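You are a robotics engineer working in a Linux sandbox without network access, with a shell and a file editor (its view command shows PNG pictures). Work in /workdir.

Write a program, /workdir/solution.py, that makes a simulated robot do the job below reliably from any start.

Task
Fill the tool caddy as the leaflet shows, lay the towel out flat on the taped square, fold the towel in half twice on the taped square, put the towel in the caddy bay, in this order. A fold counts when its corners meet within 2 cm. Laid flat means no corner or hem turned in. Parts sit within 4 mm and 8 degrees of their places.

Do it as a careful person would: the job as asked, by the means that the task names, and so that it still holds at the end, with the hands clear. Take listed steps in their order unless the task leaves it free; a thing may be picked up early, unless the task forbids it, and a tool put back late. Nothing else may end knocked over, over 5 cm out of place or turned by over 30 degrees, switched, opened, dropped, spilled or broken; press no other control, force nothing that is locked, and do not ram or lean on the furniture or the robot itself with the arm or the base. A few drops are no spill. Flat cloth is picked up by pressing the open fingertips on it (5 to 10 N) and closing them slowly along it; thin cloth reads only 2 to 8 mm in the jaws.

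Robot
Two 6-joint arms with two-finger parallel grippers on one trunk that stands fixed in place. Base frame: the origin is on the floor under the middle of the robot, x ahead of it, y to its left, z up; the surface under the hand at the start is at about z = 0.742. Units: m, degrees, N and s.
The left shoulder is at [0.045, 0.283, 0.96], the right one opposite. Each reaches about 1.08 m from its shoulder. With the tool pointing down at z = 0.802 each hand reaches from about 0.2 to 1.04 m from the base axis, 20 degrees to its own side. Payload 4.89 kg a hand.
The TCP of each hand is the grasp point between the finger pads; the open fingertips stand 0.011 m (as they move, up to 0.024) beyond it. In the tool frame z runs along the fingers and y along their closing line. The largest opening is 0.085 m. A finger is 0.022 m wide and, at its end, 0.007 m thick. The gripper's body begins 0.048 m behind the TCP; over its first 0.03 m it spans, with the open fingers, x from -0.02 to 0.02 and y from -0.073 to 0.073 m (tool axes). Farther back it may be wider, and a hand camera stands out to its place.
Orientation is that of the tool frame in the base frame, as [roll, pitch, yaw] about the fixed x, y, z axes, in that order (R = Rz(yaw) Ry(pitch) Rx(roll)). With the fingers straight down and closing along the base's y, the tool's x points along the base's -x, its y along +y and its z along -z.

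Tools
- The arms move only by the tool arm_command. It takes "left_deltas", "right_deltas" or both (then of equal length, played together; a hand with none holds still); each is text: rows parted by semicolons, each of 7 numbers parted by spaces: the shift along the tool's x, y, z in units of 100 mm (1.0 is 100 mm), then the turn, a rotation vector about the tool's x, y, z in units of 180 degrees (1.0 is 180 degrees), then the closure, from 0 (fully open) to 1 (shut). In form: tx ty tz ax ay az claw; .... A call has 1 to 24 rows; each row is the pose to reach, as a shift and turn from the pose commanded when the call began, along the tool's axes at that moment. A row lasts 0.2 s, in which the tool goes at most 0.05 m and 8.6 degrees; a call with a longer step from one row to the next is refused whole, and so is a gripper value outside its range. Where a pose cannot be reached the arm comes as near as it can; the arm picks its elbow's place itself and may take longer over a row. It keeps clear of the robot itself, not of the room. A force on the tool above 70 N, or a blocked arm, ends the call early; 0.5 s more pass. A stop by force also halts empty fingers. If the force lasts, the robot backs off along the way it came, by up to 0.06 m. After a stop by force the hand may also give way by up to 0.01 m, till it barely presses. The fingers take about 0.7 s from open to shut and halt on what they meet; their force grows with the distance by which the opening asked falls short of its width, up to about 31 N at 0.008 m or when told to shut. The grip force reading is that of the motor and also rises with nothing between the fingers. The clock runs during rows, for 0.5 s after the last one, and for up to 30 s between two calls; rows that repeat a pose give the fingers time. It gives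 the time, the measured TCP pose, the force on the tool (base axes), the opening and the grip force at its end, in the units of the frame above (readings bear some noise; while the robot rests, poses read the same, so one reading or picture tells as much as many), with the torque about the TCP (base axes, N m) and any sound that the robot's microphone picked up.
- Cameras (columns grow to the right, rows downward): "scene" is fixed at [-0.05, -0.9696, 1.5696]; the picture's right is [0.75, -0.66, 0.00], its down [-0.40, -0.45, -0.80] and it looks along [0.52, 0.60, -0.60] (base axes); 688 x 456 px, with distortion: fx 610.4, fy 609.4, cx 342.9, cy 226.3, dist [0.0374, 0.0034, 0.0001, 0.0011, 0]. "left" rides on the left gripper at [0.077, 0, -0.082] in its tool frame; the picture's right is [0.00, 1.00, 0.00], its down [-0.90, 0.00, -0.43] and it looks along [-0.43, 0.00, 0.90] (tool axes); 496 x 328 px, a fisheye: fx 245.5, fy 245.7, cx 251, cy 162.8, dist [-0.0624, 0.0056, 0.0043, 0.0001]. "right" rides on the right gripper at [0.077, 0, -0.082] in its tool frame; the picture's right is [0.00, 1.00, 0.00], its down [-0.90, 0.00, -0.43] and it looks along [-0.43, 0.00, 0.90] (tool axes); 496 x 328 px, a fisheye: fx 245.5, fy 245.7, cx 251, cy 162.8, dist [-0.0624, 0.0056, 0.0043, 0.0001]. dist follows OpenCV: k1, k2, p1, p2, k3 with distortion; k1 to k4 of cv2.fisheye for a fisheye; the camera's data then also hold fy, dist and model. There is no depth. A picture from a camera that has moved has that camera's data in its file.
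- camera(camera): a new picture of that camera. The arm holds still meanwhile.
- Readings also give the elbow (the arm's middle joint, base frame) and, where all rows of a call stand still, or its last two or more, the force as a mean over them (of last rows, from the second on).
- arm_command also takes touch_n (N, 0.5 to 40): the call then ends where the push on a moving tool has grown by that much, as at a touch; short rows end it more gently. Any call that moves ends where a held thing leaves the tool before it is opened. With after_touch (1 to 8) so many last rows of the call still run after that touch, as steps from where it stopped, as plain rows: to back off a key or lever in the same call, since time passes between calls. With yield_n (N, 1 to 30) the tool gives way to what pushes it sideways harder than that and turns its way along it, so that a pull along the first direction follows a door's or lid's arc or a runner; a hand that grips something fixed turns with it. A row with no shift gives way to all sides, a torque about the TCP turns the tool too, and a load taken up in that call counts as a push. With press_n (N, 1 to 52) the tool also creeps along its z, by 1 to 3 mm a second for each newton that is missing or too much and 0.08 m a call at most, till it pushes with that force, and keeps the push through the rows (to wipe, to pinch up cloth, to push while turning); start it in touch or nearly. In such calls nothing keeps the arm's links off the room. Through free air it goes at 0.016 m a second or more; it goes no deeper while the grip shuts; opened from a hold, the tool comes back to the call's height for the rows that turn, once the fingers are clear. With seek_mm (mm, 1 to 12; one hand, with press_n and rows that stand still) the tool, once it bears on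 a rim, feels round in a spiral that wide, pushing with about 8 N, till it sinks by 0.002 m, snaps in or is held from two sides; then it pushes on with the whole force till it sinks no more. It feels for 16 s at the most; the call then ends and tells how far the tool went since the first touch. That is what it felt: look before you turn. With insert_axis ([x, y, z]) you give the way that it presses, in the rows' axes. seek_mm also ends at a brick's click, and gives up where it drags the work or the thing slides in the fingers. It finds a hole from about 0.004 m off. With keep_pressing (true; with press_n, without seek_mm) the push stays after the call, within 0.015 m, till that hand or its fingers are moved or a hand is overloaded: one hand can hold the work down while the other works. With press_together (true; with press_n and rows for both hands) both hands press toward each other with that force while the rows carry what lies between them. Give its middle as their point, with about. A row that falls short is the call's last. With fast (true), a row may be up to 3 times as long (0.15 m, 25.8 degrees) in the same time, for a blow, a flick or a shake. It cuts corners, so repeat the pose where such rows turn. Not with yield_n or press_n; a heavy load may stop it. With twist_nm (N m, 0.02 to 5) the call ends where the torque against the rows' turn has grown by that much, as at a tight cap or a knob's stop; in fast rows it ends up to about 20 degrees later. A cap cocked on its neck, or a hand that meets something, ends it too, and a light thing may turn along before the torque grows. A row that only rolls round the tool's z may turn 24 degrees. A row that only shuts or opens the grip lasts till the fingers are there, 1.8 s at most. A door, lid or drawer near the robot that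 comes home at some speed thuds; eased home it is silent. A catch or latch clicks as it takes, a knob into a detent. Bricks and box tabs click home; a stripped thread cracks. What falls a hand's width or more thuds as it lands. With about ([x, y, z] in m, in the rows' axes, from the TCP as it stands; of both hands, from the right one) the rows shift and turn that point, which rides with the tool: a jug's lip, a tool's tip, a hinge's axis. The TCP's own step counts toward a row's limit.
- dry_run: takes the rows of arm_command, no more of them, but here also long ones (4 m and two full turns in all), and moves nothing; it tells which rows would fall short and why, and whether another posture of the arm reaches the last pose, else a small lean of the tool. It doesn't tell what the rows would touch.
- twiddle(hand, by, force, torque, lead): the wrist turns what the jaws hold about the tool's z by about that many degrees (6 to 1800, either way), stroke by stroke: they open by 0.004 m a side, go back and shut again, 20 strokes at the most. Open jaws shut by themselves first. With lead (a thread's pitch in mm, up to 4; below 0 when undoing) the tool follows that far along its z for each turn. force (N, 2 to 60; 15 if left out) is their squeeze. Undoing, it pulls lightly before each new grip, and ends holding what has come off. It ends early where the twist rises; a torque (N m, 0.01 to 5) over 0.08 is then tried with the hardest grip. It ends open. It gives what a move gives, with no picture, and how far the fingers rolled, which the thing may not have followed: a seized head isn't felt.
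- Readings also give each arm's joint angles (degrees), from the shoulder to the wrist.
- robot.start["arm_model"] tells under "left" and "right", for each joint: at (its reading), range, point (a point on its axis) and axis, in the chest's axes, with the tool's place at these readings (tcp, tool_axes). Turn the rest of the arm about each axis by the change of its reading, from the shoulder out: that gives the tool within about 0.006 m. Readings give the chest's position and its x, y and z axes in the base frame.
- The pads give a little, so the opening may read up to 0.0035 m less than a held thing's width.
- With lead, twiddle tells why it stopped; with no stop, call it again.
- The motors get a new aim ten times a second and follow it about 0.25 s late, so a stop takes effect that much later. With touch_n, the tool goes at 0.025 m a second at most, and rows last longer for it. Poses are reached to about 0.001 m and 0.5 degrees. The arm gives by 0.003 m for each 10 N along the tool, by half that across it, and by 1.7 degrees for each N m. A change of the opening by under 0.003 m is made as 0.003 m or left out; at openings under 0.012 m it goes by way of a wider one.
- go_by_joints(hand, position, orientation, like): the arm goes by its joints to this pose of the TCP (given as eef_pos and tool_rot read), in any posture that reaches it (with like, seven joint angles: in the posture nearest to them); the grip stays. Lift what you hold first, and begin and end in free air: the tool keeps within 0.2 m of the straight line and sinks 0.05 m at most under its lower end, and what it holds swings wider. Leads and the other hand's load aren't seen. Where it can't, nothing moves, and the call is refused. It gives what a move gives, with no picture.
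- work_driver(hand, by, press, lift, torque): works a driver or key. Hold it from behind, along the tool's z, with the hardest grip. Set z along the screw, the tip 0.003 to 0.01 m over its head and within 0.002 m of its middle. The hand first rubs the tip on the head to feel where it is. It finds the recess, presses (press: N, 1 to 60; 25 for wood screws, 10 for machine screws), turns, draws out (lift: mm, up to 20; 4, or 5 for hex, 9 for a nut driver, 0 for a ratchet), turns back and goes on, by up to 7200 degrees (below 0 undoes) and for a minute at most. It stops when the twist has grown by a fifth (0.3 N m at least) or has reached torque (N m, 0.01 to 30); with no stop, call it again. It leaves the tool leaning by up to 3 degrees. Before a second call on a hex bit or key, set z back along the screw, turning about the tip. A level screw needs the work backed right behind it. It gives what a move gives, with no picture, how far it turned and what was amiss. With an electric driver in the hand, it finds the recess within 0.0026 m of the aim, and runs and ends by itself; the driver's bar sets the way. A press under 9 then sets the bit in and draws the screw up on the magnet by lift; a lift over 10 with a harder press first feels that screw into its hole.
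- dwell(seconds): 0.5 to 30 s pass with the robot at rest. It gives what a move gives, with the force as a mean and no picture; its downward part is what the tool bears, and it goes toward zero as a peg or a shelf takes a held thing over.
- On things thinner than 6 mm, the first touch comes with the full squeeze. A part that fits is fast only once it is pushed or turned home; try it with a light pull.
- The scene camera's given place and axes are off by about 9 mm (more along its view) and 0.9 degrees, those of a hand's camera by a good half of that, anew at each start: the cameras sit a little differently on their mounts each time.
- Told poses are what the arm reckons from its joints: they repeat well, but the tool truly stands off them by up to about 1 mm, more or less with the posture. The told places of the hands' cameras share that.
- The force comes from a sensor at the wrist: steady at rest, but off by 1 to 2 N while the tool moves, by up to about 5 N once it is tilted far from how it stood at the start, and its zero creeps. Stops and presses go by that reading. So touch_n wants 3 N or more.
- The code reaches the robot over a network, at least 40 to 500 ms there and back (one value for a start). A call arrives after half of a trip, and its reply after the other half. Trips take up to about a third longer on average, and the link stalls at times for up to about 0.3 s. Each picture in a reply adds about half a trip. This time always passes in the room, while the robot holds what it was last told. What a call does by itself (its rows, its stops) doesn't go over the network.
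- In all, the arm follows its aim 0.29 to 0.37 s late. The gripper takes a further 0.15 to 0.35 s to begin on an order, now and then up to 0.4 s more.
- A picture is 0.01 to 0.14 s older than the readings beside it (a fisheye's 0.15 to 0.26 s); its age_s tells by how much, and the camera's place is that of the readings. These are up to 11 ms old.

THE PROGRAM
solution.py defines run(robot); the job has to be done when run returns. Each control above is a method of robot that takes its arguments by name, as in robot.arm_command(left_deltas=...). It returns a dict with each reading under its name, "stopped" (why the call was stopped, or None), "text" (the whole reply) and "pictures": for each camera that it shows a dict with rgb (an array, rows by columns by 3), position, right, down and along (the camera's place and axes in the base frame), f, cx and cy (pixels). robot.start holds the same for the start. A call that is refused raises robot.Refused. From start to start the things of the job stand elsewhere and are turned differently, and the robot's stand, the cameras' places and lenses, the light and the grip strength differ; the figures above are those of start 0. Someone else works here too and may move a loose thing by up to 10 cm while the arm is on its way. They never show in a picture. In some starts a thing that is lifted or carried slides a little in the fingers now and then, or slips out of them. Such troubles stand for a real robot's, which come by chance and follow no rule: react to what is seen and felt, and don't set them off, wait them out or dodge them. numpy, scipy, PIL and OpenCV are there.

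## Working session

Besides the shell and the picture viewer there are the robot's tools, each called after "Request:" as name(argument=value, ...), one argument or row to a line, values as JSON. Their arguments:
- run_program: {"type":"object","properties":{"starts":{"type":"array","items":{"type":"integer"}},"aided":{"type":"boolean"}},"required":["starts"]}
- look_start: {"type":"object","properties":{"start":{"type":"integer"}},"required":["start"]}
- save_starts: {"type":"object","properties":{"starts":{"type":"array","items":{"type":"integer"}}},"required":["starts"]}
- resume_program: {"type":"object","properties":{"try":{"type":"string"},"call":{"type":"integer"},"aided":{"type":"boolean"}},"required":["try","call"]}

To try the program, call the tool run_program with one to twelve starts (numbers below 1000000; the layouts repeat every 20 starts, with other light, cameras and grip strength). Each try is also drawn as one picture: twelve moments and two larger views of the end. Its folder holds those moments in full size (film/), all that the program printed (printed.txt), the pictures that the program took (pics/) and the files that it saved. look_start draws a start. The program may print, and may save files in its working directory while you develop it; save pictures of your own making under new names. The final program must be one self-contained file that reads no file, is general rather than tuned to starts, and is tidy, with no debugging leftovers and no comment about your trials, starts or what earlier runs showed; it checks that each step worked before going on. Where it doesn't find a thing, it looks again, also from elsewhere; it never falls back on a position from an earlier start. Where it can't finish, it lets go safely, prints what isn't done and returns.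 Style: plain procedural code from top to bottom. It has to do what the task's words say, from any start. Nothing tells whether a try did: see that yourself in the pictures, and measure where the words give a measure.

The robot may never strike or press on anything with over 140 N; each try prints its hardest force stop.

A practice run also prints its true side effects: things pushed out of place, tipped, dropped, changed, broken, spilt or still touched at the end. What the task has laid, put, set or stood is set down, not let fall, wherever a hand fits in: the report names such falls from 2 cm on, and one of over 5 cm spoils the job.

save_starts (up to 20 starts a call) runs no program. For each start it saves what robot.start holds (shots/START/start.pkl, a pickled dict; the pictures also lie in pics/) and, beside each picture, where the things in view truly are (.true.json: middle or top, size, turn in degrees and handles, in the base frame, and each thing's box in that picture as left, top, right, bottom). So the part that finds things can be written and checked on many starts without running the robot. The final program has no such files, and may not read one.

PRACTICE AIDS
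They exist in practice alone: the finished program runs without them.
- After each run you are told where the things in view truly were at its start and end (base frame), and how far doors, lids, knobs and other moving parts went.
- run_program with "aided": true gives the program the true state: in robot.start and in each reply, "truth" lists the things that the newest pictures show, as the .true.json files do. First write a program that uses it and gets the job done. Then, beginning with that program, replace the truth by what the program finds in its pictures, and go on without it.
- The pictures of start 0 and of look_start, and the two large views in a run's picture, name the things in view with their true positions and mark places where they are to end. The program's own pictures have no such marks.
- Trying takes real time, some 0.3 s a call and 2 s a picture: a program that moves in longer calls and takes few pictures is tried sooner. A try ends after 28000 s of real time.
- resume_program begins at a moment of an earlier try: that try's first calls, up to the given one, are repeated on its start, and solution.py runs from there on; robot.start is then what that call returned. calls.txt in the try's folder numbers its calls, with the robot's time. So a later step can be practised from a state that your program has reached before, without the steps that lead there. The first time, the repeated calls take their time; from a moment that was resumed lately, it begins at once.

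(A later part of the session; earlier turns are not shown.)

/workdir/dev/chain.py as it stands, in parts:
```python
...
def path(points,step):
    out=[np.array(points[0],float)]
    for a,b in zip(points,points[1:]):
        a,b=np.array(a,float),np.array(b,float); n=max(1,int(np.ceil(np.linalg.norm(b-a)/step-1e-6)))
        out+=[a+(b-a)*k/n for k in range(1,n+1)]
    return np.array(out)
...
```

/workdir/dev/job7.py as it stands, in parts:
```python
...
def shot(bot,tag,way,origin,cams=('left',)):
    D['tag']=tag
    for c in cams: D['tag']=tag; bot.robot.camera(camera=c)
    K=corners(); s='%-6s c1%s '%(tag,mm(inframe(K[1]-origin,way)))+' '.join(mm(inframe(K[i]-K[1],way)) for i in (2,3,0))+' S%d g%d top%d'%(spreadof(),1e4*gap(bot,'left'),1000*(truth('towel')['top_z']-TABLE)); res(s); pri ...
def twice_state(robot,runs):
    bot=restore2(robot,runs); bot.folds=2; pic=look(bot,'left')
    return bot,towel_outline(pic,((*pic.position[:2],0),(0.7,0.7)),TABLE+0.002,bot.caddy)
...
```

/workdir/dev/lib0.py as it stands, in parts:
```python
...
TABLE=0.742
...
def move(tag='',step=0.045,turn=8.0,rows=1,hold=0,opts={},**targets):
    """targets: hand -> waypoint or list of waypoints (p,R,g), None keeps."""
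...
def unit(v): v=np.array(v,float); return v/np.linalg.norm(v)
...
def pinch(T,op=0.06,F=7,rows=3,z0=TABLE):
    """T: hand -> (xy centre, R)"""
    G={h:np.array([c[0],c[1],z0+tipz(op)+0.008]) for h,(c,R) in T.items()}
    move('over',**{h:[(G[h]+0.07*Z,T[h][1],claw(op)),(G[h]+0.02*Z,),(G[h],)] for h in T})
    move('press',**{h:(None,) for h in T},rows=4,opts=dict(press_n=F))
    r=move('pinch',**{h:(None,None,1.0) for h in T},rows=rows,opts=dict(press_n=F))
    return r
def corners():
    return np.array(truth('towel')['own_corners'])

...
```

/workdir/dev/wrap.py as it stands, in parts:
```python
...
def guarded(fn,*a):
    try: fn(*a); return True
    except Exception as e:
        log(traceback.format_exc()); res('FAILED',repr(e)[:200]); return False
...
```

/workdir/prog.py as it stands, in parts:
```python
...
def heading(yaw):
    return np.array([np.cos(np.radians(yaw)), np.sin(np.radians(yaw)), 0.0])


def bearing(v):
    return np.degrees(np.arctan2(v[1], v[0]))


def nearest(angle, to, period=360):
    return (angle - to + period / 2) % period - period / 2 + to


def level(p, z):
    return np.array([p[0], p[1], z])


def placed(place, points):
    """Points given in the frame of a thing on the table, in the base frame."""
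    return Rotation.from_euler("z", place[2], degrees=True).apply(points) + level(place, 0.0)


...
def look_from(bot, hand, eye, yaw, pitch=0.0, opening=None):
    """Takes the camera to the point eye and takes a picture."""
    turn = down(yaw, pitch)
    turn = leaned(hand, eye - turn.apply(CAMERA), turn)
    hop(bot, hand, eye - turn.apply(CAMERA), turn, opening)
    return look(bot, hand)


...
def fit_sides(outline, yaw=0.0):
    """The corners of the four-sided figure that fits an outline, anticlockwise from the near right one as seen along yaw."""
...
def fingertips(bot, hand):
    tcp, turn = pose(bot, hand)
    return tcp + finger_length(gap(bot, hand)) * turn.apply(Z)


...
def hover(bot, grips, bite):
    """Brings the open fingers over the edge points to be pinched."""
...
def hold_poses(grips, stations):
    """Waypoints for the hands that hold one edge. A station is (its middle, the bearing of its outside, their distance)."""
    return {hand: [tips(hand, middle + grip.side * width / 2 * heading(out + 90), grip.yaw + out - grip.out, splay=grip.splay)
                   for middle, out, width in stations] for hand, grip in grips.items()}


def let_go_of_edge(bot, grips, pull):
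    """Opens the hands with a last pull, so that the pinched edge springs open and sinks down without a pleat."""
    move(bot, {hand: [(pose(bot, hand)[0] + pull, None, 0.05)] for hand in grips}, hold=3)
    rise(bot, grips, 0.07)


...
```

```bash
cd /workdir; sed -n 66,220p prog.py; sed -n 845,955p prog.py
```

```text
# ---------------------------------------------------------------- geometry

def unit(v):
    return np.asarray(v, float) / np.linalg.norm(v)


def heading(yaw):
    return np.array([np.cos(np.radians(yaw)), np.sin(np.radians(yaw)), 0.0])


def bearing(v):
    return np.degrees(np.arctan2(v[1], v[0]))


def nearest(angle, to, period=360):
    return (angle - to + period / 2) % period - period / 2 + to


def level(p, z):
    return np.array([p[0], p[1], z])


def placed(place, points):
    """Points given in the frame of a thing on the table, in the base frame."""
    return Rotation.from_euler("z", place[2], degrees=True).apply(points) + level(place, 0.0)


def relative(place, points):
    """Points in the base frame, in the frame of a thing on the table."""
    return Rotation.from_euler("z", -place[2], degrees=True).apply(points - level(place, 0.0))


def down(yaw, pitch=0.0):
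    """Fingers down and closing across the heading yaw, the camera behind them; pitch tips them ahead."""
    return Rotation.from_euler("ZY", [yaw, 180 - pitch], degrees=True)


def finger_length(gap):
    """How far the fingertips stand beyond the TCP."""
    return np.interp(gap, [0, 0.02, 0.035, 0.05, 0.06, 0.07, 0.085],
                     [0.024, 0.0238, 0.023, 0.0215, 0.0195, 0.017, 0.012])


def arm_stretch(hand, p, turn):
    """How far the wrist is from the shoulder, in the plane of the arm."""
    axis = turn.apply(Z)
    wrist = p - 0.242 * axis - SHOULDERS[hand]
    azimuth = bearing(wrist) + SIDES[hand] * np.degrees(np.arcsin(min(1.0, 0.134 / np.hypot(*wrist[:2]))))
    normal = heading(azimuth + 90)
    wrist = wrist - 0.1 * unit(np.cross(axis, normal))
    return np.linalg.norm(wrist - normal * (wrist @ normal))


def leaned(hand, p, turn, limit=0.80):
    """The orientation turn, leaned away from the shoulder as far as it takes to reach p."""
    axis = unit(np.cross(p - SHOULDERS[hand], Z))
    for angle in range(60):
        lean = Rotation.from_rotvec(axis * angle, degrees=True) * turn
        if arm_stretch(hand, p, lean) < limit:
            break
    return lean


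# ---------------------------------------------------------------- moving

def pose(bot, hand):
    return (np.array(bot.reading[hand + "_eef_pos"]),
            Rotation.from_euler("xyz", bot.reading[hand + "_tool_rot"], degrees=True))


def gap(bot, hand):
    return bot.reading[hand + "_finger_gap"]


def leg(hand, start, goal, count):
    """So many even steps from one waypoint to the next, each leaned into the arm's reach."""
    spin, steps = (start[1].inv() * goal[1]).as_rotvec(), []
    for share in np.arange(1, count + 1) / count:
        p = start[0] + share * (goal[0] - start[0])
        turn = leaned(hand, p, start[1] * Rotation.from_rotvec(share * spin), 0.811)
        steps.append((p, turn, start[2] + share * (goal[2] - start[2])))
    return steps


def row_count(path, step):
    """How many rows the longest step of a path needs."""
    return max(max(np.linalg.norm(b[0] - a[0]) / step, np.degrees((a[1].inv() * b[1]).magnitude()) / 8.2)
               for a, b in zip(path, path[1:]))


def plan_rows(bot, ways, step, rows):
    """Cuts the ways of one or both hands into rows that pass their waypoints at the same moments."""
    paths = {hand: [(*pose(bot, hand), bot.opening[hand])] for hand in ways}
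    for k in range(max(map(len, ways.values()))):
        goals, count = {}, rows
        for hand, way in ways.items():
            given = (*way[min(k, len(way) - 1)], None, None, None)
            goals[hand] = [old if new is None else new for old, new in zip(paths[hand][-1], given)]
        for _ in range(5):
            legs = {hand: leg(hand, paths[hand][-1], goals[hand], count) for hand in ways}
            need = max(row_count(paths[hand][-1:] + legs[hand], step) for hand in ways)
            if need < 1.001:
                break
            count = int(np.ceil(count * need))
        paths = {hand: paths[hand] + legs[hand] for hand in ways}
    return paths


def move(bot, ways, step=0.045, rows=1, hold=0, **options):
    """Moves the hands through waypoints (TCP place, orientation, opening; None or left out keeps it).

    Returns False where a touch, a force or the arm's reach cut the move short.
    """
    paths = {hand: path + path[-1:] * hold for hand, path in plan_rows(bot, ways, step, rows).items()}
    for first in range(0, len(paths[next(iter(ways))]) - 1, 24):
        deltas = {}
        for hand, path in paths.items():
            origin, back = path[first][0], path[first][1].inv()
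            lines = []
            for p, turn, opening in path[first + 1:first + 25]:
                row = [*back.apply(p - origin) * 10, *(back * turn).as_rotvec() / np.pi, np.clip(1 - opening / OPEN, 0, 1)]
                lines.append(" ".join("%.5f" % v for v in row))
                bot.opening[hand] = opening
            deltas[hand + "_deltas"] = ";".join(lines)
        bot.reading = bot.robot.arm_command(**deltas, **options)
        short = max(np.linalg.norm(pose(bot, hand)[0] - path[:first + 25][-1][0]) for hand, path in paths.items())
        if bot.reading["stopped"] or "out of reach" in bot.reading["text"] and short > 0.02:
            return False
    return True


def travel(bot, ways, **how):
    """A move through free air, which has to arrive. It goes on where cloth only came off an open finger."""
    for _ in range(3):
        if move(bot, ways, **how):
            return
        if "left the tool" not in str(bot.reading["stopped"]):
            break
    raise Blocked("an arm was stopped on its way")


def hop(bot, hand, p, turn, opening=None, height=0.90):
    """Goes to a pose, staying over height on the way."""
    here, held = pose(bot, hand)
    way = [(p, turn, opening)]
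    if p[2] < height:
        way.insert(0, (level(p, height), leaned(hand, level(p, height), turn), opening))
    if here[2] < height - 0.002:
        way.insert(0, (level(here, height), leaned(hand, level(here, height), held)))
    travel(bot, {hand: way})


# ---------------------------------------------------------------- seeing

                           dent=max(abs(cv2.pointPolygonTest(figure, tuple(map(float, p)), True)) for p in points[::2]),
                           blunt=max(np.linalg.norm((outline - corner)[:, :2], axis=1).min() for corner in corners))


def is_oblong(outline):
    return area(outline) > 0.85 * np.prod(cv2.minAreaRect(outline[:, :2].astype(np.float32))[1])


def lies_flat(bot, outline):
    """Whether the towel lies on the square at its full size, lengthwise, with straight hems and whole corners."""
    if not is_oblong(outline):
        return False
    shape = measure(outline, 0)
    creases = min(bot.creases, 4)  # each pinch leaves the hems a little shorter and more ragged
    return (area(outline) > (1.015 - 0.005 * creases) * np.prod(TOWEL) and shape.blunt < 0.0075 + 0.002 * creases
            and shape.dent < 0.008 + 0.001 * creases and shape.along.min() > np.mean(TOWEL)
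            and within(relative(bot.square, shape.corners), (0, 0), (SQUARE, SQUARE)).all())


def curled_corners(bot, outline):
    """The hands on whose side the flat towel's near corner stands up: seen at a low slant, it juts out beyond its hem."""
    corners, turn = fit_sides(outline), Rotation.from_euler("y", 20, degrees=True) * down(-90)
    middle, hands = corners.mean(axis=0), []
    hop(bot, "left", middle + (0.10, 0.08, 0.13) - turn.apply(CAMERA), turn, 0.02)
    slant = towel_outline(look(bot, "left"), ((*middle[:2], 0), (0.6, 0.6)), TABLE + 0.002, bot.caddy)
    for hand, (corner, other) in zip(HANDS, () if slant is None else permutations(corners[[3, 0]])):
        own = relative((*corner[:2], nearest(bearing(other - corner) + 90, 0, 180)), slant)
        inward, aside = own[own[:, 0] < 0.03, 0], abs(own[own[:, 0] < 0.03, 1])
        tip, hem = inward[aside < 0.04], inward[abs(aside - 0.08) < 0.03]
        if len(tip) and len(hem) and np.median(hem) - tip.min() > 0.007:
            hands.append(hand)
    return hands


def is_folded(outline, folds):
    """Whether the towel has the size that so many folds give it, with no layer jutting out by 2 cm."""
    if not is_oblong(outline):
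        return False
    shape = measure(outline, SPINE)
    excess = np.r_[shape.along - TOWEL[1] / folds, shape.across - TOWEL[0] / 2] - 0.007
    return abs(excess).max() < 0.02 and shape.dent < 0.018


def lies_in_bay(bot):
    """Whether the towel's red checks show in the caddy's bay and nowhere around it."""
    pic = follow_caddy(bot)
    own = grid((BAY_MIDDLE - 0.03, 0, 0), np.add(BAY_SIZE, (0.06, 0.12)), CELL, BAY_FLOOR + 0.006).reshape(-1, 3)
    red, inside = sample(pic, pic.red * pic.free, placed(bot.caddy, own)), within(own, (BAY_MIDDLE, 0), BAY_SIZE)
    return red[inside].sum() > 10 + 10 * red[~inside].sum()


def still_there(bot, hand, outline, point):
    """Whether a hand's camera sees the towel's edge where the outline has it, around a point."""
    pic = look(bot, hand)
    outward = np.cross(np.roll(outline, -3, axis=0) - np.roll(outline, 3, axis=0), Z) / (6 * CELL)
    near = np.linalg.norm(outline - point, axis=1) < 0.06
    inside, outside = (outline[near] + side * 0.008 * outward[near] for side in (-1, 1))
    free = sample(pic, pic.free, inside) * sample(pic, pic.free, outside) > 0.5
    return np.sum((sample(pic, pic.cloth, inside) > sample(pic, pic.cloth, outside) + 0.4)[free]) > 0.5 * free.sum()


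def cloth_share(bot, hand, middle, yaw, size):
    """How much of a patch of the table shows cloth to a hand's camera."""
    pic, patch = look(bot, hand), grid(level(middle, yaw), size, 0.002, TABLE)
    free = sample(pic, pic.free, patch)
    return np.sum(sample(pic, pic.cloth, patch) * free) / (free.sum() + 1)


def sight_corner(bot, hand, expected, inward):
    """The place of the towel's corner that lies on the table near expected, as a hand's camera sees it; or None."""
    outline = towel_outline(look(bot, hand), ((*expected[:2], 0), (0.5, 0.5)), TABLE + 0.002)
    corners = [corner for corner in ([] if outline is None else find_corners(outline))
               if abs(nearest(corner.inward - inward, 0)) < 25 and np.linalg.norm(corner.tip - expected) < 0.06 and corner.score > 0.3]
    return level(max(corners, key=lambda corner: corner.score).tip, TABLE) if corners else None


def park_right(bot):
    """Draws the right hand back toward the robot, then aside."""
    here, turn = pose(bot, "right")
    rest = np.array([0.40, bot.square[1] - 0.58, 1.02])
    if np.linalg.norm(here - rest) > 0.03:
        high = level(here, max(here[2], 0.92))
        back = np.array([min(here[0], max(0.45, bot.square[0] - 0.05)), here[1], high[2]])
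        travel(bot, {"right": [(high, leaned("right", high, turn)), (back, down(45)), (rest, down(45), OPEN)]})


def view_towel(bot, middle, height):
    """The towel's outline as seen from above a point, from higher up where the fingers hide some of it; or None."""
    park_right(bot)
    for height in (height, height + 0.08):
        pic = look_from(bot, "left", level(middle, TABLE) + height * (Z - 0.09 * X), 0, -12, OPEN)
        outline = towel_outline(pic, ((*middle[:2], 0), (0.7, 0.7)), TABLE + 0.002, bot.caddy)
        if outline is None or sample(pic, cv2.erode(pic.free, np.ones((5, 5))), outline).min() > 0.5:
            break
    return outline


def find_towel(bot, expected, height):
    """The towel's outline as seen from straight above it. Looks where it is expected, then all over the square."""
    spots = placed(bot.square, [(0, 0, 0), (-0.12, -0.12, 0), (0.12, 0.12, 0), (0.12, -0.12, 0), (-0.12, 0.12, 0)])
    for middle, first_height in [(expected, height)] + [(spot, 0.46) for spot in spots]:
        outline = view_towel(bot, middle, first_height)
        for _ in range(3):
            if outline is None:
                break
            seen = (outline.min(axis=0) + outline.max(axis=0)) / 2
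            if np.linalg.norm((seen - middle)[:2]) < 0.035:
                return outline
            middle, outline = seen, view_towel(bot, seen, max(height, 1.5 * np.sqrt(area(outline))))
    raise Unfinished("the towel was not found")
```

View /workdir/start0/pics/000_scene.png

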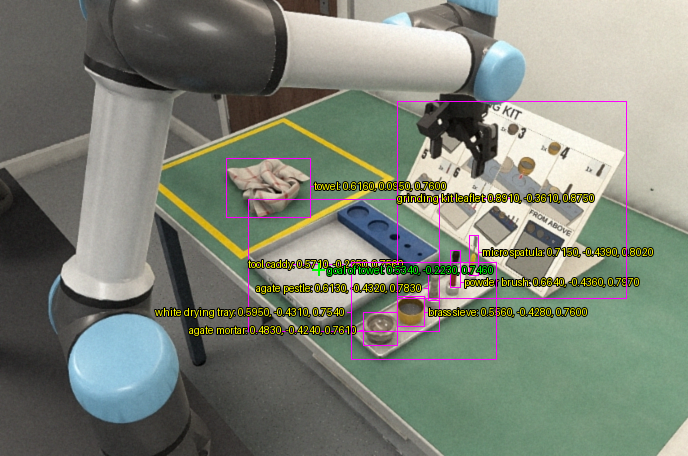

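```bash
cd /workdir; nproc; cat dev/job6.py; cat dev/job5.py; cat dev/res.sh; ls dev | tr '\n' ' '; bash dev/res.sh 079 | grep -E "start|ONCE|TWICE|BAY" | cut -c1-200 | head -60
```

```text
2
import sys; sys.path.insert(0,'/workdir/dev')
from job5 import *
def pinch2(bot,grips,bite,thick=0.0034,press=9,margin=0.016,keep=0.85,rate=0.0033,pics=False):
    opening=bite+margin; g=grips['left']; h='left'
    point=g.point-(bite-opening/2)*heading(g.out)
    roll=Rotation.from_rotvec(thick/(opening+0.007)*heading(g.out+90))
    way=[tips(h,point+z*Z,g.yaw,opening,True,g.splay) for z in (0.03,0.012,0.005,0.003)]
    move(bot,{h:[(p,roll*t,o) for p,t,o in way]},hold=3); idle=P.load(bot,h)
    move(bot,{h:[()]},rows=5,press_n=press)
    f,t=P.load(bot,h)-idle; NOTE.append('u%+.1f'%(t/(max(-f,4)*(opening+0.007)/2)))
    widths=np.linspace(opening,0.02,int((opening-0.02)/rate)+1); way=[]; tcp,turn=pose(bot,h)
    for reached,asked in zip([*widths,0.008],[*widths[1:],0.0,0.0]):
        roll=keep*turn.apply(Y)[2]*(1-(opening+0.007)/(max(reached,0.02)+0.007))
        way.append((tcp-(opening-reached)/2*heading(g.out),turn*Rotation.from_rotvec(roll*X),asked))
    if pics:
        while len(way)>5:
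            move(bot,{h:way[:3]},hold=1,press_n=press); way=way[3:]; D['tag']='closing'; bot.robot.camera(camera='left')
            f,t=P.load(bot,h)-idle; NOTE.append('%d:%+.1f(%.0f)'%(1000*gap(bot,h),t/(max(-f,4)*(gap(bot,h)+0.007)/2),-f))
    move(bot,{h:way},hold=3,press_n=press)
    bot.reading=bot.robot.dwell(seconds=1.0); NOTE.append('g%d'%(1e4*gap(bot,h)))
def resumed(robot,runs='052*'):
    bot=restore(robot,'twice',runs); bot.folds=2
    pic=look(bot,'left'); o=towel_outline(pic,((*pic.position[:2],0),(0.7,0.7)),TABLE+0.002,bot.caddy)
    D['way']=30; return bot,o
def lift_test(bot,outline,bite=0.056,inset=0.075,**kw):
    corners=fit_sides(outline,SPINE); first=bearing(corners[2]-corners[1])-90
    grips={"left":SimpleNamespace(point=corners[1]+inset*heading(first+90),out=first,yaw=first-90,side=0,splay=0)}
    P.hover(bot,grips,min(bite,0.069)); pinch2(bot,grips,bite,**kw)
    tip,back=fingertips(bot,'left'),-heading(first); hang=0.145-bite
    move(bot,hold_poses(grips,[(p,first,0) for p in (tip+0.04*Z+0.01*back,tip+0.07*Z+0.035*back)]),step=0.02,hold=3)
    D['tag']='lifted'; look(bot,'left'); NOTE.append('g%d z%s'%(1e4*gap(bot,'left'),mm(corners_z())))
    move(bot,hold_poses(grips,[(tip+hang*(Z+0.6*back)+d*Z,first,0) for d in (0,0.07)]),step=0.025,hold=3)
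    D['tag']='hung'; look(bot,'left'); NOTE.append('g%d z%s'%(1e4*gap(bot,'left'),mm(corners_z()-fingertips(bot,'left')[2]+TABLE)))
def corners_z(): return corners()[[1,2,3,0],2]-TABLE
def restore2(robot,runs):
    import re
    def near(f): return min(np.abs(np.array(eval(m))-robot.start['left_eef_pos']).max() for m in re.findall(r' l (\[[^\]]*\])',open(f).read()))
    f=min(glob.glob('/workdir/runs/%s/log.txt'%runs),key=near)
    dr=os.path.dirname(f); bot=begin(robot); bot.reading=robot.start
    for g in sorted(glob.glob(dr+'/p*.pkl')):
        d=pickle.load(open(g,'rb'))
        for t in d['truth']: D['truth'].setdefault(t['name'],t)
        if 'gain' in d: bot.mount[d['cam']]=d['mount']; bot.gain[d['cam']]=d['gain']
    t=truth('taped square'); bot.square=np.r_[(t.get('top') or t['centre'])[:2],0.0]; bot.caddy=tcaddy()
    for h in HANDS: bot.opening[h]=0.0 if gap(bot,h)<0.013 else min(OPEN,gap(bot,h))
    bot.source=dr.split('/')[-1]; return bot
def snap(bot,tag,way,origin):
    D['tag']=tag; bot.robot.camera(camera='left'); K=corners()
    s='%-6s c1%s '%(tag,mm(inframe(K[1]-origin,way)))+' '.join(mm(inframe(K[i]-level(K[1],origin[2]),way)) for i in (2,3,0))+' S%d'%spreadof(); res(s); print(s)
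def release_test(bot,opening=0.05,pull=0.02,height=0.025,backs=(0.045,0.03,0.016),lateral=0.055,two=False):
    out=nearest(bot.caddy[2],0,90); ahead=heading(out); end=level(fingertips(bot,'left'),BAY_FLOOR)
    grips={"left":SimpleNamespace(point=end,out=out,yaw=out-90,side=0,splay=0)}
    snap(bot,'held',out,end)
    if height!=0.025: move(bot,hold_poses(grips,[(end+height*Z+max(0.025-height,0)*ahead,out,0)]),step=0.01,hold=2)
    if two:
        move(bot,{'left':[(None,None,0.03)]},hold=3); move(bot,{'left':[(pose(bot,'left')[0]+pull*ahead,None,opening)]},step=0.008,hold=3)
    else: move(bot,{'left':[(pose(bot,'left')[0]+pull*ahead,None,opening)]},hold=3)
    snap(bot,'open',out,end); rise(bot,grips,0.07); snap(bot,'up',out,end)
    edge=end+(0.066+pull-0.01)*ahead-lateral*heading(out+90)
    pat(bot,grips,edge,out,0,ahead,backs); snap(bot,'pat',out,end)
def lay_test(bot,mode):
    first=nearest(Rotation.from_euler('xyz',bot.reading['left_tool_rot'],degrees=True).as_euler('zyx',degrees=True)[0],0)
    first=bearing(pose(bot,'left')[1].apply(Y)); first=nearest(first,30,180)
    out=nearest(bot.caddy[2],0,90); ahead=heading(out); back=-heading(first); hang=0.175-0.066; inset=0.075
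    grips={"left":SimpleNamespace(point=None,out=first,yaw=first-90,side=0,splay=0)}
    tip=fingertips(bot,'left')-0.07*Z-0.035*back
    bay=placed(bot.caddy,[BAY_MIDDLE,0,BAY_FLOOR])-(TOWEL[0]/4-inset)*heading(out+90)
    foot,lifted=bay-TOWEL[1]/4*ahead,tip+hang*(Z+0.6*back)
    move(bot,hold_poses(grips,((lifted,first,0),(lifted+0.07*Z,first,0),(foot+(hang+0.07)*Z,out,0))),step=0.025,hold=3)
    end=foot+hang*ahead
    move(bot,hold_poses(grips,[(p,out,0) for p in (foot+(hang+0.01)*Z,foot+hang*(0.55*ahead+0.75*Z))]),step=0.015)
    def at(p,lean=0,op=None,**kw):
        q,t,_=hold_poses(grips,[(p,out,0)])['left'][0]; R=Rotation.from_rotvec(-np.radians(lean)*heading(out+90))
        return (p+R.apply(q-p),R*t) if op is None else (p+R.apply(q-p),R*t,op)
    if mode=='base':
        move(bot,{'left':[at(end+0.025*Z)]},step=0.015,hold=2); snap(bot,'held',out,end)
        move(bot,{'left':[(pose(bot,'left')[0]+0.02*ahead,None,0.05)]},hold=3)
    if mode=='high':
        move(bot,{'left':[at(end+0.05*Z-0.008*ahead)]},step=0.015,hold=2)
        move(bot,{'left':[(pose(bot,'left')[0]+0.012*ahead,None,0.06)]},hold=3)
    if mode=='lean':
        move(bot,{'left':[at(end+0.025*Z,25)]},step=0.015,hold=2)
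        move(bot,{'left':[(pose(bot,'left')[0]+0.02*ahead,None,0.06)]},hold=3)
    if mode=='back':
        move(bot,{'left':[at(end+0.025*Z+0.02*ahead),at(end+0.008*Z+0.03*ahead)]},step=0.012,hold=2)
        move(bot,{'left':[()]},rows=4,press_n=4); snap(bot,'down',out,end); p=pose(bot,'left')[0]
        move(bot,{'left':[(p,None,w) for w in np.linspace(0.02,0.07,11)]},hold=2,press_n=4)
    snap(bot,'open',out,end); rise(bot,grips,0.07); snap(bot,'up',out,end)
def put_back_test(bot):
    d=pickle.load(open(sorted(glob.glob('/workdir/runs/%s/p*once*.pkl'%bot.source))[-1],'rb'))
    pic=describe(d['pic'],d['mount'],d['gain'],np.array(d['r']['left_eef_pos']),Rotation.from_euler('xyz',d['r']['left_tool_rot'],degrees=True),d['r']['left_finger_gap'])
    outline=towel_outline(pic,((*pic.position[:2],0),(0.7,0.7)),TABLE+0.002,bot.caddy)
    corners=fit_sides(outline,SPINE); pickle.dump(corners,open('corners.pkl','wb'))
    grips=edge_grips({"left":corners[3],"right":corners[0]},-1,{"left":0.030,"right":0.046})
    grips["left"].splay=np.interp(np.linalg.norm((grips["left"].point-SHOULDERS["left"])[:2]),(0.325,0.36),(12,20))
    ahead=unit(corners[1]-corners[0]); across,out=np.cross(Z,ahead),bearing(-ahead); width=held_width(bot)
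    held=level((fingertips(bot,"left")+fingertips(bot,"right"))/2,TABLE); aside=(held-corners[0])@across
    radius=np.linalg.norm(corners[1]-corners[0])/2-0.043; fold=(corners[0]+corners[1])/2+aside*across
    arc=[fold-radius*np.cos(a)*ahead+max(0.9*radius*np.sin(a),0.016)*Z for a in np.radians(np.arange(20,181,20))]
    for p in arc[:3]:
        move(bot,hold_poses(grips,[(p,out,width)]),step=0.02,hold=3); D['tag']='arc'; look(bot,'right'); print('arc',mm(corners_z()))
    move(bot,hold_poses(grips,[(p,out,width) for p in (arc[1],arc[0],held+0.025*Z)]),step=0.015,hold=2)
    let_go_of_edge(bot,grips,-0.02*ahead)
    pat(bot,grips,corners[0]+0.0875*across,out,0.125,-ahead)
    bot.folds=1; D['tag']='once'; o=find_towel(bot,corners.mean(axis=0),0.35); once('BACK',P.is_folded(o,1))
    P.BITE=0.038; fold_second(bot,o); print(gap(bot,'left'),NOTE)
    D['tag']='twice'; o=find_towel(bot,corners.mean(axis=0)+0.07*ahead,0.3); stack('TWICE',D['way'],P.is_folded(o,2))
def last_outline(bot,rx):
    d=pickle.load(open(sorted(glob.glob('/workdir/runs/%s/p*%s*.pkl'%(bot.source,rx)))[0],'rb'))
def uncurl_test(bot,inset,bite,side=False,n=2):
    mid=np.array(truth('towel')['centre']); D['tag']='look'; o=find_towel(bot,placed(bot.square,[0.022,0.03,TABLE]),0.48); bot.lays=1
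    for _ in range(n):
        q=fit_sides(o); G={'left':edge_grips({"left":q[3],"right":q[0]},-1,dict.fromkeys(HANDS,inset))['left']}
        if side:
            a=bearing(q[2]-q[3]); G={'left':SimpleNamespace(point=q[3]+inset*heading(a),out=a+90,yaw=a,side=1,splay=0)}
        P.take_edge(bot,o,G,bite,1); g=gap(bot,'left'); D['tag']='jaw'; look(bot,'left'); z1=corners()[1][2]-TABLE
        move(bot,{'left':[(pose(bot,'left')[0]+0.02*Z,)]},step=0.01,hold=1)
        let_go_of_edge(bot,G,0.025*heading(G['left'].out))
        D['tag']='look'; o=find_towel(bot,q.mean(0),0.48); m=measure(o,0); K=corners()
        print('g%d zheld %d'%(1e4*g,1000*z1),'z',mm(K[:,2]-TABLE),'c1',mm((K[1]-q[3])[:2]),'blunt %.1f dent %.1f a%.3f'%(1000*m.blunt,1000*m.dent,P.area(o)/np.prod(TOWEL)),P.lies_flat(bot,o))
        if K[1][2]-TABLE<0.005: break
    return o
def near_fold_test(bot,more=True):
    D['tag']='look'; o=find_towel(bot,placed(bot.square,[0.022,0.03,TABLE]),0.48); bot.lays=1; bot.tucked=True
    op=P.pinch
    def spyp(bot,G,b,*a):
        try: op(bot,G,b,*a)
        finally: NOTE.append('g'+mm(np.array([gap(bot,h) for h in G])*10))
    P.pinch=spyp
    K=corners(); q=fit_sides(o); print('z',mm(K[:,2]-TABLE))
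    so=P.stroke_edge_over
    def spys(bot,a):
        for t in ('held','stroked'):
            if t=='stroked': so(bot,a)
            D['tag']=t; bot.robot.camera(camera='left'); bot.robot.camera(camera='right'); K=corners(); w=bearing(a)
            print(t,mm(inframe(K[1]-K[2],w)),mm(inframe(K[0]-K[3],w)),'z',mm(K[:,2]-TABLE),*notes())
    P.stroke_edge_over=spys
    view=P.fold_first(bot,o); P.stroke_edge_over=so
    D['tag']='once'; o=find_towel(bot,*view); K=corners(); print('ONCE',mm(inframe(K[1]-K[2],-60)),mm(inframe(K[0]-K[3],-60)),'z',mm(K[:,2]-TABLE),P.is_folded(o,1))
    if more and P.is_folded(o,1):
        view=P.fold_second(bot,o); D['tag']='twice'; o=find_towel(bot,*view); K=corners(); i=np.argsort(K[:,2])
        print('TWICE',i,*[mm(inframe(k-level(K[i[0]],TABLE),30)) for k in K[i[1:]]],'S',spreadof(),P.is_folded(o,2),*notes())
def uncurl2(bot,inset,deep,bite,diag=0,n=2):
    D['tag']='look'; o=find_towel(bot,placed(bot.square,[0.022,0.03,TABLE]),0.48); bot.lays=1
    for _ in range(n):
        q=fit_sides(o); g=edge_grips({"left":q[3],"right":q[0]},-1,dict.fromkeys(HANDS,inset))['left']; G={'left':g}
        P.reach_edge(bot,o,G,bite)
        g.out-=diag; g.yaw-=diag; g.point=g.point-deep*heading(g.out)
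        pt,op=P.pinch_spot(g,bite); move(bot,{'left':[tips('left',pt+0.05*Z,g.yaw,op,True)]},hold=1)
        P.touch_down(bot,G,bite,0.0); move(bot,{'left':[()]},rows=5,press_n=PRESS)
        tcp,turn=pose(bot,'left'); w=np.linspace(op,0.02,int((op-0.02)/0.0033)+1)
        move(bot,{'left':[(tcp-(op-r)/2*heading(g.out),turn,a) for r,a in zip([*w,0.008],[*w[1:],0.0,0.0])]},hold=3,press_n=PRESS)
        bot.reading=bot.robot.dwell(seconds=0.5)
        gp=gap(bot,'left'); D['tag']='jaw'; look(bot,'left'); z1=corners()[1][2]-TABLE
        move(bot,{'left':[(pose(bot,'left')[0]+0.02*Z,)]},step=0.01,hold=1)
        let_go_of_edge(bot,G,0.025*heading(g.out))
        D['tag']='look'; o=find_towel(bot,q.mean(0),0.48); m=measure(o,0); K=corners()
        print('g%d zheld %d'%(1e4*gp,1000*z1),'z',mm(K[:,2]-TABLE),'c1',mm((K[1]-q[3])[:2]),'blunt %.1f dent %.1f a%.3f'%(1000*m.blunt,1000*m.dent,P.area(o)/np.prod(TOWEL)),P.lies_flat(bot,o))
        if K[1][2]-TABLE<0.005: break
    return o
def loop_test(bot,view,stop):
    for _ in range(6):
        D['tag']=['look','once','twice'][bot.folds]; o=find_towel(bot,*view); D['tag']='slant'; step,k=P.next_step(bot,o); K=corners(); m=measure(o,0)
        print(step.__name__,bot.curled,'z',mm(K[:,2]-TABLE),'blunt %.1f dent %.1f'%(1000*m.blunt,1000*m.dent),mm(inframe(K[2]-K[1],-60)),mm(inframe(K[3]-K[0],-60)),'S',spreadof())
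        if step.__name__==stop: return
        view=step(bot,o)
import sys; sys.path.insert(0,'/workdir/dev')
from job4 import *
def harness(robot,fill=False):
    shutil.copy('/workdir/prog.py','prog_used.py')
    st=P.start
    def start(r): D['bot']=b=st(r); return b
    P.start=start
    P.print=lambda *a:res('PRINT',*a)
    op=P.pinch
    def spyp(bot,G,b,*a):
        try: op(bot,G,b,*a)
        finally: NOTE.append('g'+mm(np.array([gap(bot,h) for h in G])*10))
    P.pinch=spyp
    lay_spies()
    ll=P.cloth_share
    def spyl(bot,h,*a):
        D['tag']='lifted' if h=='left' else 'arc'; v=ll(bot,h,*a); NOTE.append('share%.2f z%s'%(v,mm(np.sort(corners()[:,2]-TABLE)[0 if h=='left' else 2:][:1]))); return v
    P.cloth_share=spyl
    sc=P.sight_corner
    def spyc(*a):
        v=sc(*a)
        if v is None: NOTE.append('miss'+a[1][0])
        return v
    P.sight_corner=spyc
    fc=P.fill_caddy
    def fill_(bot):
        if fill: fc(bot); parts(bot)
        else: hop(bot,'left',np.array([0.45,0.45,1.05]),down(0)); calibrate_right(bot); hop(bot,'right',np.array([0.40,-0.40,1.05]),down(45))
    P.fill_caddy=fill_
    vt=P.view_towel
    def spyv(bot,*a): D['tag']=['look','once','twice'][bot.folds]; return vt(bot,*a)
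    P.view_towel=spyv
    ns=P.next_step
    def spyn(bot,o):
        step,k=ns(bot,o); name='->'+step.__name__
        if bot.folds==2: stack('TWICE',D.get('way',30),name)
        elif bot.folds==1:
            K=corners(); q=fit_sides(o,30); u=heading(bearing(K[1]-K[0])-90)
            once('ONCE','len',mm([(K[1]-q[2])@u,(K[0]-q[3])@u]),'at',mm((q.mean(0)-bot.square)[:2]),name)
        elif bot.creases: res('lay',state().split(' ',4)[4],'a%.3f'%(P.area(o)/np.prod(TOWEL)),*notes(),name)
        elif bot.drawn_out: NOTE.append('drawn')
        if k==2:
            D.pop('order',0); K=corners(); q=fit_sides(o); D['order']=[int(np.linalg.norm(K-c,axis=1).argmin()) for c in q[[0,3,2,1]]]
        return step,k
    P.next_step=spyn
    lb=P.lies_in_bay
    def spyb(bot):
        D['tag']='bay'; v=lb(bot)
        stack('BAY',nearest(bot.caddy[2],0,90),v,'centre',mm(relative(bot.caddy,np.array(truth('towel')['centre']))[:2]-[BAY_MIDDLE,0]),'t%d'%bot.reading['clock']); return v
    P.lies_in_bay=spyb
    nc=P.curled_corners
    def spyk(bot,o):
        D['tag']='slant'; v=nc(bot,o); NOTE.append("curl%s"%"".join(h[0] for h in v)); return v
    P.curled_corners=spyk
    if D.get('pats'):
        pt=P.pat
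        def spyt(bot,G,e,out,w,a,backs=(0.03,0.016)):
            if sys._getframe(1).f_code.co_name!='put_down_stack': return pt(bot,G,e,out,w,a,backs)
            for b in backs:
                peek(bot,'prepat'); stack('pre%d'%(1000*b),out); pt(bot,G,e,out,w,a,(b,))
        P.pat=spyt
    guarded(P.run,Proxy(robot))
for f in $(ls runs/$1_start*/res.txt); do echo "$(head -1 $f | cut -d' ' -f1) $f"; done | sort -n | while read k f; do echo "[$(echo $f | sed 's/.*start//;s/\/.*//')] $(cat $f)"; done
__pycache__ ba.py both.sh cal.py chain.py e1.py ed.py exp008.py exp011.py exp014.py fu.py grips.py hem.py jaws.py job2.py job3.py job4.py job5.py job6.py job7.py lib0.py mont.py moves.py o1.py o10.py o11.py o12.py o13.py o14.py o15.py o16.py o17.py o18.py o19.py o2.py o20.py o21.py o22.py o23.py o24.py o25.py o26.py o27.py o28.py o29.py o3.py o30.py o31.py o32.py o33.py o34.py o35.py o36.py o37.py o38.py o39.py o4.py o40.py o5.py o6.py o7.py o8.py o9.py off.py prog_050.py prog_071.py prog_080.py prog_nearfold.py raw.py res.sh show.py show2.py sides.py starts.json sum1.py t2.py tw.py vis0.py wrap.py   ONCE  [2,0,1] [3,7,-1] top 12 len [180,175] at [-24,-40] ->fold_second g[35,29]
  ONCE  [3,1,1] [2,3,0] top 12 len [178,172] at [-36,-53] ->fold_second g[77,24] share0.60 z[2]
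  TWICE [1,-3,2] [-5,0,10] [-11,2,11] S12/15 ->stow g[48,97] share0.00 z[64]
  BAY   [8,4,5] [3,-1,9] [-1,-3,11] S11/12 True centre [5,-2] t412 g[64] share0.00 z[66]
  ONCE  [4,-2,0] [-4,1,2] top 15 len [178,182] at [-33,-35] ->fold_second g[37,32]
  TWICE [-2,-5,2] [-1,3,9] [-5,-2,12] S7/12 ->stow g[103,71] share0.00 z[54]
  BAY   [6,1,6] [6,4,11] [1,0,16] S7/11 True centre [4,-3] t397 g[69] share0.00 z[77]
  ONCE  [4,0,1] [-7,6,15] top 16 len [181,176] at [39,38] ->fold_second g[24,36]
  TWICE [1,-3,5] [2,0,12] [-3,-2,15] S5/12 ->stow g[48,72] share0.00 z[51]
  BAY   [2,-5,8] [-4,-8,11] [-9,-13,15] S15/17 True centre [2,-1] t461 g[68] share0.00 z[72]
  ONCE  [2,-1,1] [-5,0,2] top 13 len [182,180] at [29,8] ->fold_second g[27,27]
  TWICE [0,-1,3] [2,1,11] [-5,-2,14] S7/13 ->stow g[105,59] share0.00 z[52]
  BAY   [-14,-20,5] [-10,-17,8] [-13,-20,12] S25/25 True centre [-2,-5] t402 g[73] share0.00 z[82]
  ONCE  [-1,2,1] [-4,1,2] top 10 len [181,180] at [34,-1] ->fold_second g[24,36]
  TWICE [2,1,3] [18,3,8] [11,0,11] S18/19 ->stow g[32,68] share0.00 z[56]
  BAY   [-2,-8,6] [11,-7,7] [6,-12,11] S13/14 True centre [-3,-2] t403 g[64] share0.00 z[70]
  ONCE  [2,-1,1] [-8,2,2] top 12 len [182,176] at [-27,-35] ->fold_second g[27,27]
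  TWICE [-1,-2,2] [21,9,10] [9,7,14] S23/25 ->stow g[27,53] share0.00 z[57]
  TWICE [3,4,3] [23,16,10] [18,11,10] S28/29 ->stow g[65] share0.99 z[1]
  BAY   [8,6,5] [25,13,11] [23,6,11] S28/28 True centre [-1,-1] t419 g[77] share0.00 z[81]
  ONCE  [1,2,1] [-2,6,2] top 12 len [180,179] at [-28,-29] ->fold_second g[39,39]
  ONCE  [1,1,2] [-1,2,4] top 13 len [179,175] at [-40,-39] ->fold_second g[88,31] share0.62 z[2]
  TWICE [2,-1,2] [-6,1,12] [-16,-1,12] S17/20 ->stow g[60,109] share0.00 z[64]
  BAY   [8,2,5] [3,1,11] [-3,-5,13] S13/15 True centre [-4,-1] t536 g[68] share0.00 z[65]
  ONCE  [5,-2,0] [-5,-2,1] top 16 len [178,180] at [-22,-11] ->fold_second g[29,29]
  TWICE [-2,-6,1] [1,2,12] [-7,-2,12] S9/13 ->stow g[84,44] share0.00 z[54]
  BAY   [-2,-8,5] [-1,-4,11] [-7,-9,14] S12/15 True centre [2,0] t440 g[80] share0.00 z[70]
  ONCE  [1,2,1] [-1,3,2] top 11 len [181,178] at [-18,-34] ->fold_second g[24,48]
  TWICE [2,-1,3] [6,2,10] [0,11,9] S12/13 ->stow g[97,53] share0.00 z[56]
  BAY   [6,1,7] [7,2,9] [2,4,11] S7/8 True centre [1,-2] t399 g[73] share0.00 z[70]
  ONCE  [2,2,1] [0,4,2] top 11 len [180,179] at [33,-36] ->fold_second g[24,29]
  TWICE [2,-2,3] [4,-7,10] [-1,-1,16] S8/15 ->stow g[51,61] share0.00 z[55]
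  BAY   [7,-3,7] [3,-13,10] [3,-10,13] S13/14 True centre [1,-1] t444 g[48] share0.26 z[78]
  ONCE  [-7,3,2] [-4,1,2] top 9 len [184,180] at [-22,-29] ->fold_second g[23,23]
  TWICE [3,7,5] [4,2,10] [-5,-2,13] S11/13 ->stow g[46,49] share0.00 z[57]
  BAY   [7,9,7] [3,-4,11] [-4,-7,14] S19/21 True centre [-2,1] t473 g[72] share0.00 z[82]
  ONCE  [-2,1,1] [-2,4,2] top 10 len [179,180] at [-17,-38] ->fold_second g[29,29]
  TWICE [2,1,2] [-1,-4,9] [-5,-5,12] S9/13 ->stow g[48,67] share0.00 z[56]
  BAY   [9,7,5] [6,-4,9] [2,-7,18] S15/20 True centre [-7,3] t410 g[60] share0.00 z[69]
```

```bash
cd /workdir; grep -n "def ticket" -A12 dev/job*.py dev/lib0.py | head -30; grep -n "def guarded" -A14 dev/job*.py | head -40; grep -n "def stack\|def spreadof\|def corners\|def inframe\|def res\b" -A7 dev/job*.py | head -80
cat > dev/job8.py <<'EOF'
import sys; sys.path.insert(0,'/workdir/dev')
from job7 import *
def closed_stow(bot,o,bite=0.033,inset=0.0875,lay=True,pats=(),scene=False):
    q=fit_sides(o,SPINE); way=bearing(q[2]-q[1])-90; first=way+180; out=nearest(bot.caddy[2],180,90)
    point=q[0]+inset*unit(q[3]-q[0]); org=level(corners()[1],TABLE)
    grips={"left":SimpleNamespace(point=point,out=first,yaw=way-90,side=0,splay=0)}
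    P.hover(bot,grips,bite); shot(bot,'before',way,org)
    P.pinch(bot,grips,bite,4); shot(bot,'pinch',way,org)
    tip,back,ahead,hang=fingertips(bot,'left'),-heading(first),heading(out),TOWEL[1]/2-bite
    w=tip+0.04*Z+0.01*back,tip+0.07*Z+0.035*back
    move(bot,hold_poses(grips,[(p,first,0) for p in w]),step=0.02,hold=3); shot(bot,'lift',way,org)
    bay=placed(bot.caddy,[BAY_MIDDLE,0,BAY_FLOOR])
    foot,lifted=bay-TOWEL[1]/4*ahead,tip+hang*(Z+0.6*back)
    w=(lifted,first,0),(lifted+0.07*Z,first,0),(foot+(hang+0.07)*Z,out,0)
    move(bot,hold_poses(grips,w),step=0.025,hold=3); shot(bot,'hung',out-180,org,('left','scene'))
    w=foot+(hang+0.01)*Z,foot+hang*(0.55*ahead+0.75*Z)
    move(bot,hold_poses(grips,[(p,out,0) for p in w]),step=0.015); end=foot+hang*ahead
    move(bot,hold_poses(grips,[(end+0.025*Z,out,0)]),step=0.015,hold=2); shot(bot,'held',out-180,org)
    let_go_of_edge(bot,grips,0.02*ahead); move(bot,{'left':[()]},hold=1); shot(bot,'up',out-180,org)
    D['tag']='bay'; look_from(bot,'left',bay+0.3*Z,0,-12,OPEN)
EOF
cat > solution.py <<'EOF'
import sys; sys.path.insert(0,'/workdir/dev')
from job8 import *
def go(robot):
    bot,o=twice_state(robot,'071*'); closed_stow(bot,o)
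def run(robot): guarded(go,robot)
EOF
```

```text
dev/lib0.py:105:def ticket(tag):
dev/lib0.py-106-    for k in range(100):
dev/lib0.py-107-        try: os.close(os.open(f'/tmp/ticket_{tag}_{k}',os.O_CREAT|os.O_EXCL)); return k
dev/lib0.py-108-        except FileExistsError: pass
dev/lib0.py-109-def pinch2(T,bite=0.04,op=0.06,F=7,stay=True,z0=TABLE,n=8):
dev/lib0.py-110-    """T: hand -> (edge point, inward unit u, yaw). inner finger lands `bite` inside the edge."""
dev/lib0.py-111-    G={h:(np.array(c)+u*(bite-op/2))*[1,1,0]+Z*(z0+tipz(op)+0.006) for h,(c,u,y) in T.items()}
dev/lib0.py-112-    move('over',**{h:[(G[h]+0.06*Z,down(T[h][2]),claw(op)),(G[h]+0.02*Z,),(G[h],)] for h in T})
dev/lib0.py-113-    move('press',**{h:(None,) for h in T},rows=4,opts=dict(press_n=F))
dev/lib0.py-114-    if stay: r=move('pinch',**{h:(S['cmd'][h][0]+T[h][1]*op/2,None,1.0) for h in T},rows=n,hold=3,opts=dict(press_n=F))
dev/lib0.py-115-    else: r=move('pinch',**{h:(None,None,1.0) for h in T},rows=2,opts=dict(press_n=F))
dev/lib0.py-116-    return r
dev/lib0.py-117-def state(tag):
dev/job2.py:22:def stack(tag,way,*more):
dev/job2.py-23-    K=corners(); res('  %-5s'%tag,*[mm(inframe(K[i]-level(K[1],TABLE),way)) for i in (2,3,0)],'S',spreadof(),*more,*notes())
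dev/job2.py-24-def prepare(bot):
dev/job2.py-25-    hop(bot,'left',np.array([0.45,0.45,1.05]),down(0)); calibrate_right(bot)
dev/job2.py-26-    hop(bot,'right',np.array([0.40,-0.40,1.05]),down(45)); calibrate_left(bot)
dev/job2.py-27-def first(bot,o):
dev/job2.py-28-    fold_first(bot,o); c=folding_spot(bot)
dev/job2.py-29-    o=seen(bot,'once',c,0.35); K=corners(); res('  ONCE',mm(inframe(K[2]-K[1],-60)),mm(inframe(K[3]-K[0],-60)),'slid',mm((K-D['K'])[[1,0]]@heading(-60)),'at',mm(inframe((K[0]+K[1])/2-c,-60)[:2]-[0.0875,0]),*notes())
--
dev/job3.py:27:def stack(tag,way,*more):
dev/job3.py-28-    K=corners(); xy=int(1000*max(np.linalg.norm((a-b)[:2]) for a in K for b in K))
dev/job3.py-29-    res('  %-5s'%tag,*[mm(inframe(K[i]-level(K[1],TABLE),way)) for i in (2,3,0)],'S%d/%d'%(xy,spreadof()),*more,*notes())
dev/job3.py-30-def second(bot,o):
dev/job3.py-31-    fold_second(bot,o); o=seen(bot,'twice',folding_spot(bot)+0.07*heading(30),0.3)
dev/job3.py-32-    stack('TWICE',D['way'],'slid',mm(inframe((D['K']-D['K1'])[1],D['way'])[:2]),mm(inframe((corners()-D['K'])[1],D['way'])[:2]))
dev/job3.py-33-    return o if spreadof()<45 else None
dev/job3.py-34-def third(bot,o):
--
dev/job4.py:5:def stack(tag,way,*more):
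dev/job4.py-6-    K=corners(); xy=int(1000*max(np.linalg.norm((a-b)[:2]) for a in K for b in K))
dev/job4.py-7-    res('  %-5s'%tag,*[mm(inframe(K[i]-level(K[1],TABLE),way)) for i in (2,3,0)],'S%d/%d'%(xy,spreadof()),*more,*notes())
dev/job4.py-8-def once(tag,*more):
dev/job4.py-9-    K=corners(); way=bearing(K[1]-K[0])-90; D['way']=way+90
dev/job4.py-10-    res('  %-5s'%tag,mm(inframe(K[2]-K[1],way)),mm(inframe(K[3]-K[0],way)),'top',int(1000*(truth('towel')['top_z']-TABLE)),*more,*notes())
dev/job4.py-11-def spies(pre=True):
dev/job4.py-12-    op=P.pinch
--
dev/job4.py:60:def corners(): return _t2.corners()[D.get('order',[0,1,2,3])]
dev/job4.py-61-def flat(bot,fill=False,pre=False):
dev/job4.py-62-    lay_spies(); spies(pre); prepare(bot,fill); o=P.lay_flat(bot)
dev/job4.py-63-    K=corners(); q=fit_sides(o); D['order']=[int(np.linalg.norm(K-c,axis=1).argmin()) for c in q[[0,3,2,1]]]
dev/job4.py-64-    if D['order']!=[0,1,2,3]: res('order',D['order'])
dev/job4.py-65-    return o
dev/job4.py-66-def more_spies():
dev/job4.py-67-    ll=P.layer_left_behind
--
dev/job6.py:34:def corners_z(): return corners()[[1,2,3,0],2]-TABLE
dev/job6.py-35-def restore2(robot,runs):
dev/job6.py-36-    import re
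dev/job6.py-37-    def near(f): return min(np.abs(np.array(eval(m))-robot.start['left_eef_pos']).max() for m in re.findall(r' l (\[[^\]]*\])',open(f).read()))
dev/job6.py-38-    f=min(glob.glob('/workdir/runs/%s/log.txt'%runs),key=near)
dev/job6.py-39-    dr=os.path.dirname(f); bot=begin(robot); bot.reading=robot.start
dev/job6.py-40-    for g in sorted(glob.glob(dr+'/p*.pkl')):
dev/job6.py-41-        d=pickle.load(open(g,'rb'))
```

Request:
resume_program(
  try="071_start430",
  call=116,
  aided=true,
)

```text
start 430: the program ran to its end; ended at 232 s after 24 calls; force stops 0; side effects: none; picture: runs/082_start430/film.png
truly, at the start (base frame, m): tool caddy middle [0.629, -0.278, 0.756], turned -94.0 degrees; agate mortar middle [0.527, -0.475, 0.761], turned -90.0 degrees; brass sieve middle [0.6, -0.475, 0.76], turned -90.0 degrees; agate pestle middle [0.658, -0.475, 0.783], turned -90.0 degrees; powder brush middle [0.709, -0.475, 0.797], turned -90.0 degrees; micro spatula middle [0.76, -0.475, 0.802], turned -90.0 degrees; towel middle [0.677, 0.07, 0.758], its own corners [[0.62, 0.022, 0.743], [0.6, 0.106, 0.754], [0.714, 0.229, 0.743], [0.776, -0.017, 0.743]], 36% lying open; taped square top [0.7, 0.11, 0.742], turned -90.0 degrees; caddy bay top [0.593, -0.275, 0.746], turned -94.0 degrees; white drying tray middle [0.64, -0.475, 0.754], turned -90.0 degrees; grinding kit leaflet middle [0.972, -0.339, 0.875], turned -87.0 degrees
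truly, at the end (base frame, m): tool caddy middle [0.629, -0.278, 0.756], turned -94.0 degrees; agate mortar middle [0.527, -0.475, 0.761], turned -90.0 degrees; brass sieve middle [0.6, -0.475, 0.76], turned -90.0 degrees; agate pestle middle [0.658, -0.475, 0.783], turned -90.0 degrees; powder brush middle [0.709, -0.475, 0.797], turned -90.0 degrees; micro spatula middle [0.76, -0.475, 0.802], turned -90.0 degrees; towel middle [0.635, -0.232, 0.763], its own corners [[0.628, -0.387, 0.751], [0.593, -0.303, 0.747], [0.688, -0.081, 0.743], [0.685, -0.079, 0.748]], 34% lying open; taped square top [0.7, 0.11, 0.742], turned -90.0 degrees; caddy bay top [0.593, -0.275, 0.746], turned -94.0 degrees; white drying tray middle [0.64, -0.475, 0.754], turned -90.0 degrees; grinding kit leaflet middle [0.972, -0.339, 0.875], turned -87.0 degrees
before c1[0,0,1] [6,2,1] [12,2,8] [3,3,13] S14 g491 top22
pinch  c1[-1,-2,1] [7,1,1] [12,2,8] [3,2,13] S14 g100 top27
lift   c1[2,-3,1] [6,2,1] [12,2,8] [3,2,13] S14 g88 top86
hung   c1[-182,-426,49] [36,249,-48] [31,252,-45] [23,-9,23] S269 g88 top209
held   c1[-219,-403,6] [76,228,-5] [73,230,0] [42,-80,3] S311 g88 top52
up     c1[-221,-403,5] [79,228,-4] [76,230,1] [41,-81,4] S313 g503 top50
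```

```bash
cd /workdir/dev; cat raw.py; ls ../runs/082_start430 | head -30; python raw.py 3 1.0 '082*:.*'
```

```text
import sys,glob,pickle,cv2,numpy as np,os,re
sys.path.insert(0,'/workdir/dev')
# raw.py cols scale 'runglob:regex' ...   (raw pictures side by side) 
cols=int(sys.argv[1]); sc=float(sys.argv[2]); ims=[]
for a in sys.argv[3:]:
    run,rx=a.split(':')
    for dr in sorted(glob.glob('/workdir/runs/'+run),key=lambda s:int(s.split('start')[1])):
        for f in sorted(glob.glob(dr+'/p*.pkl')):
            if not re.search(rx,os.path.basename(f)): continue
            d=pickle.load(open(f,'rb')); im=d['pic']['rgb'][...,::-1].copy()
            if d['cam']=='scene': im=im[40:328+40,60:496+60] if not os.environ.get('CROP') else cv2.resize(im[eval(os.environ['CROP'])],(496,328),interpolation=cv2.INTER_CUBIC)
            im=cv2.resize(im,None,fx=sc,fy=sc,interpolation=cv2.INTER_AREA if sc<1 else cv2.INTER_CUBIC)
            cv2.putText(im,dr.split('start')[1]+' '+os.path.basename(f)[5:-4],(3,14),0,0.5,(0,255,255),1); ims.append(im)
while len(ims)%cols: ims.append(np.zeros_like(ims[0]))
cv2.imwrite('/workdir/v/a.png',np.vstack([np.hstack(ims[i:i+cols]) for i in range(0,len(ims),cols)]))
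calls.txt
film
film.png
log.txt
p001_left_twice_state.pkl
p002_left_before.pkl
p003_left_pinch.pkl
p004_left_lift.pkl
p005_left_hung.pkl
p006_scene_hung.pkl
p007_left_held.pkl
p008_left_up.pkl
p009_left_bay.pkl
pics
printed.txt
prog_used.py
res.txt
solution.py
```

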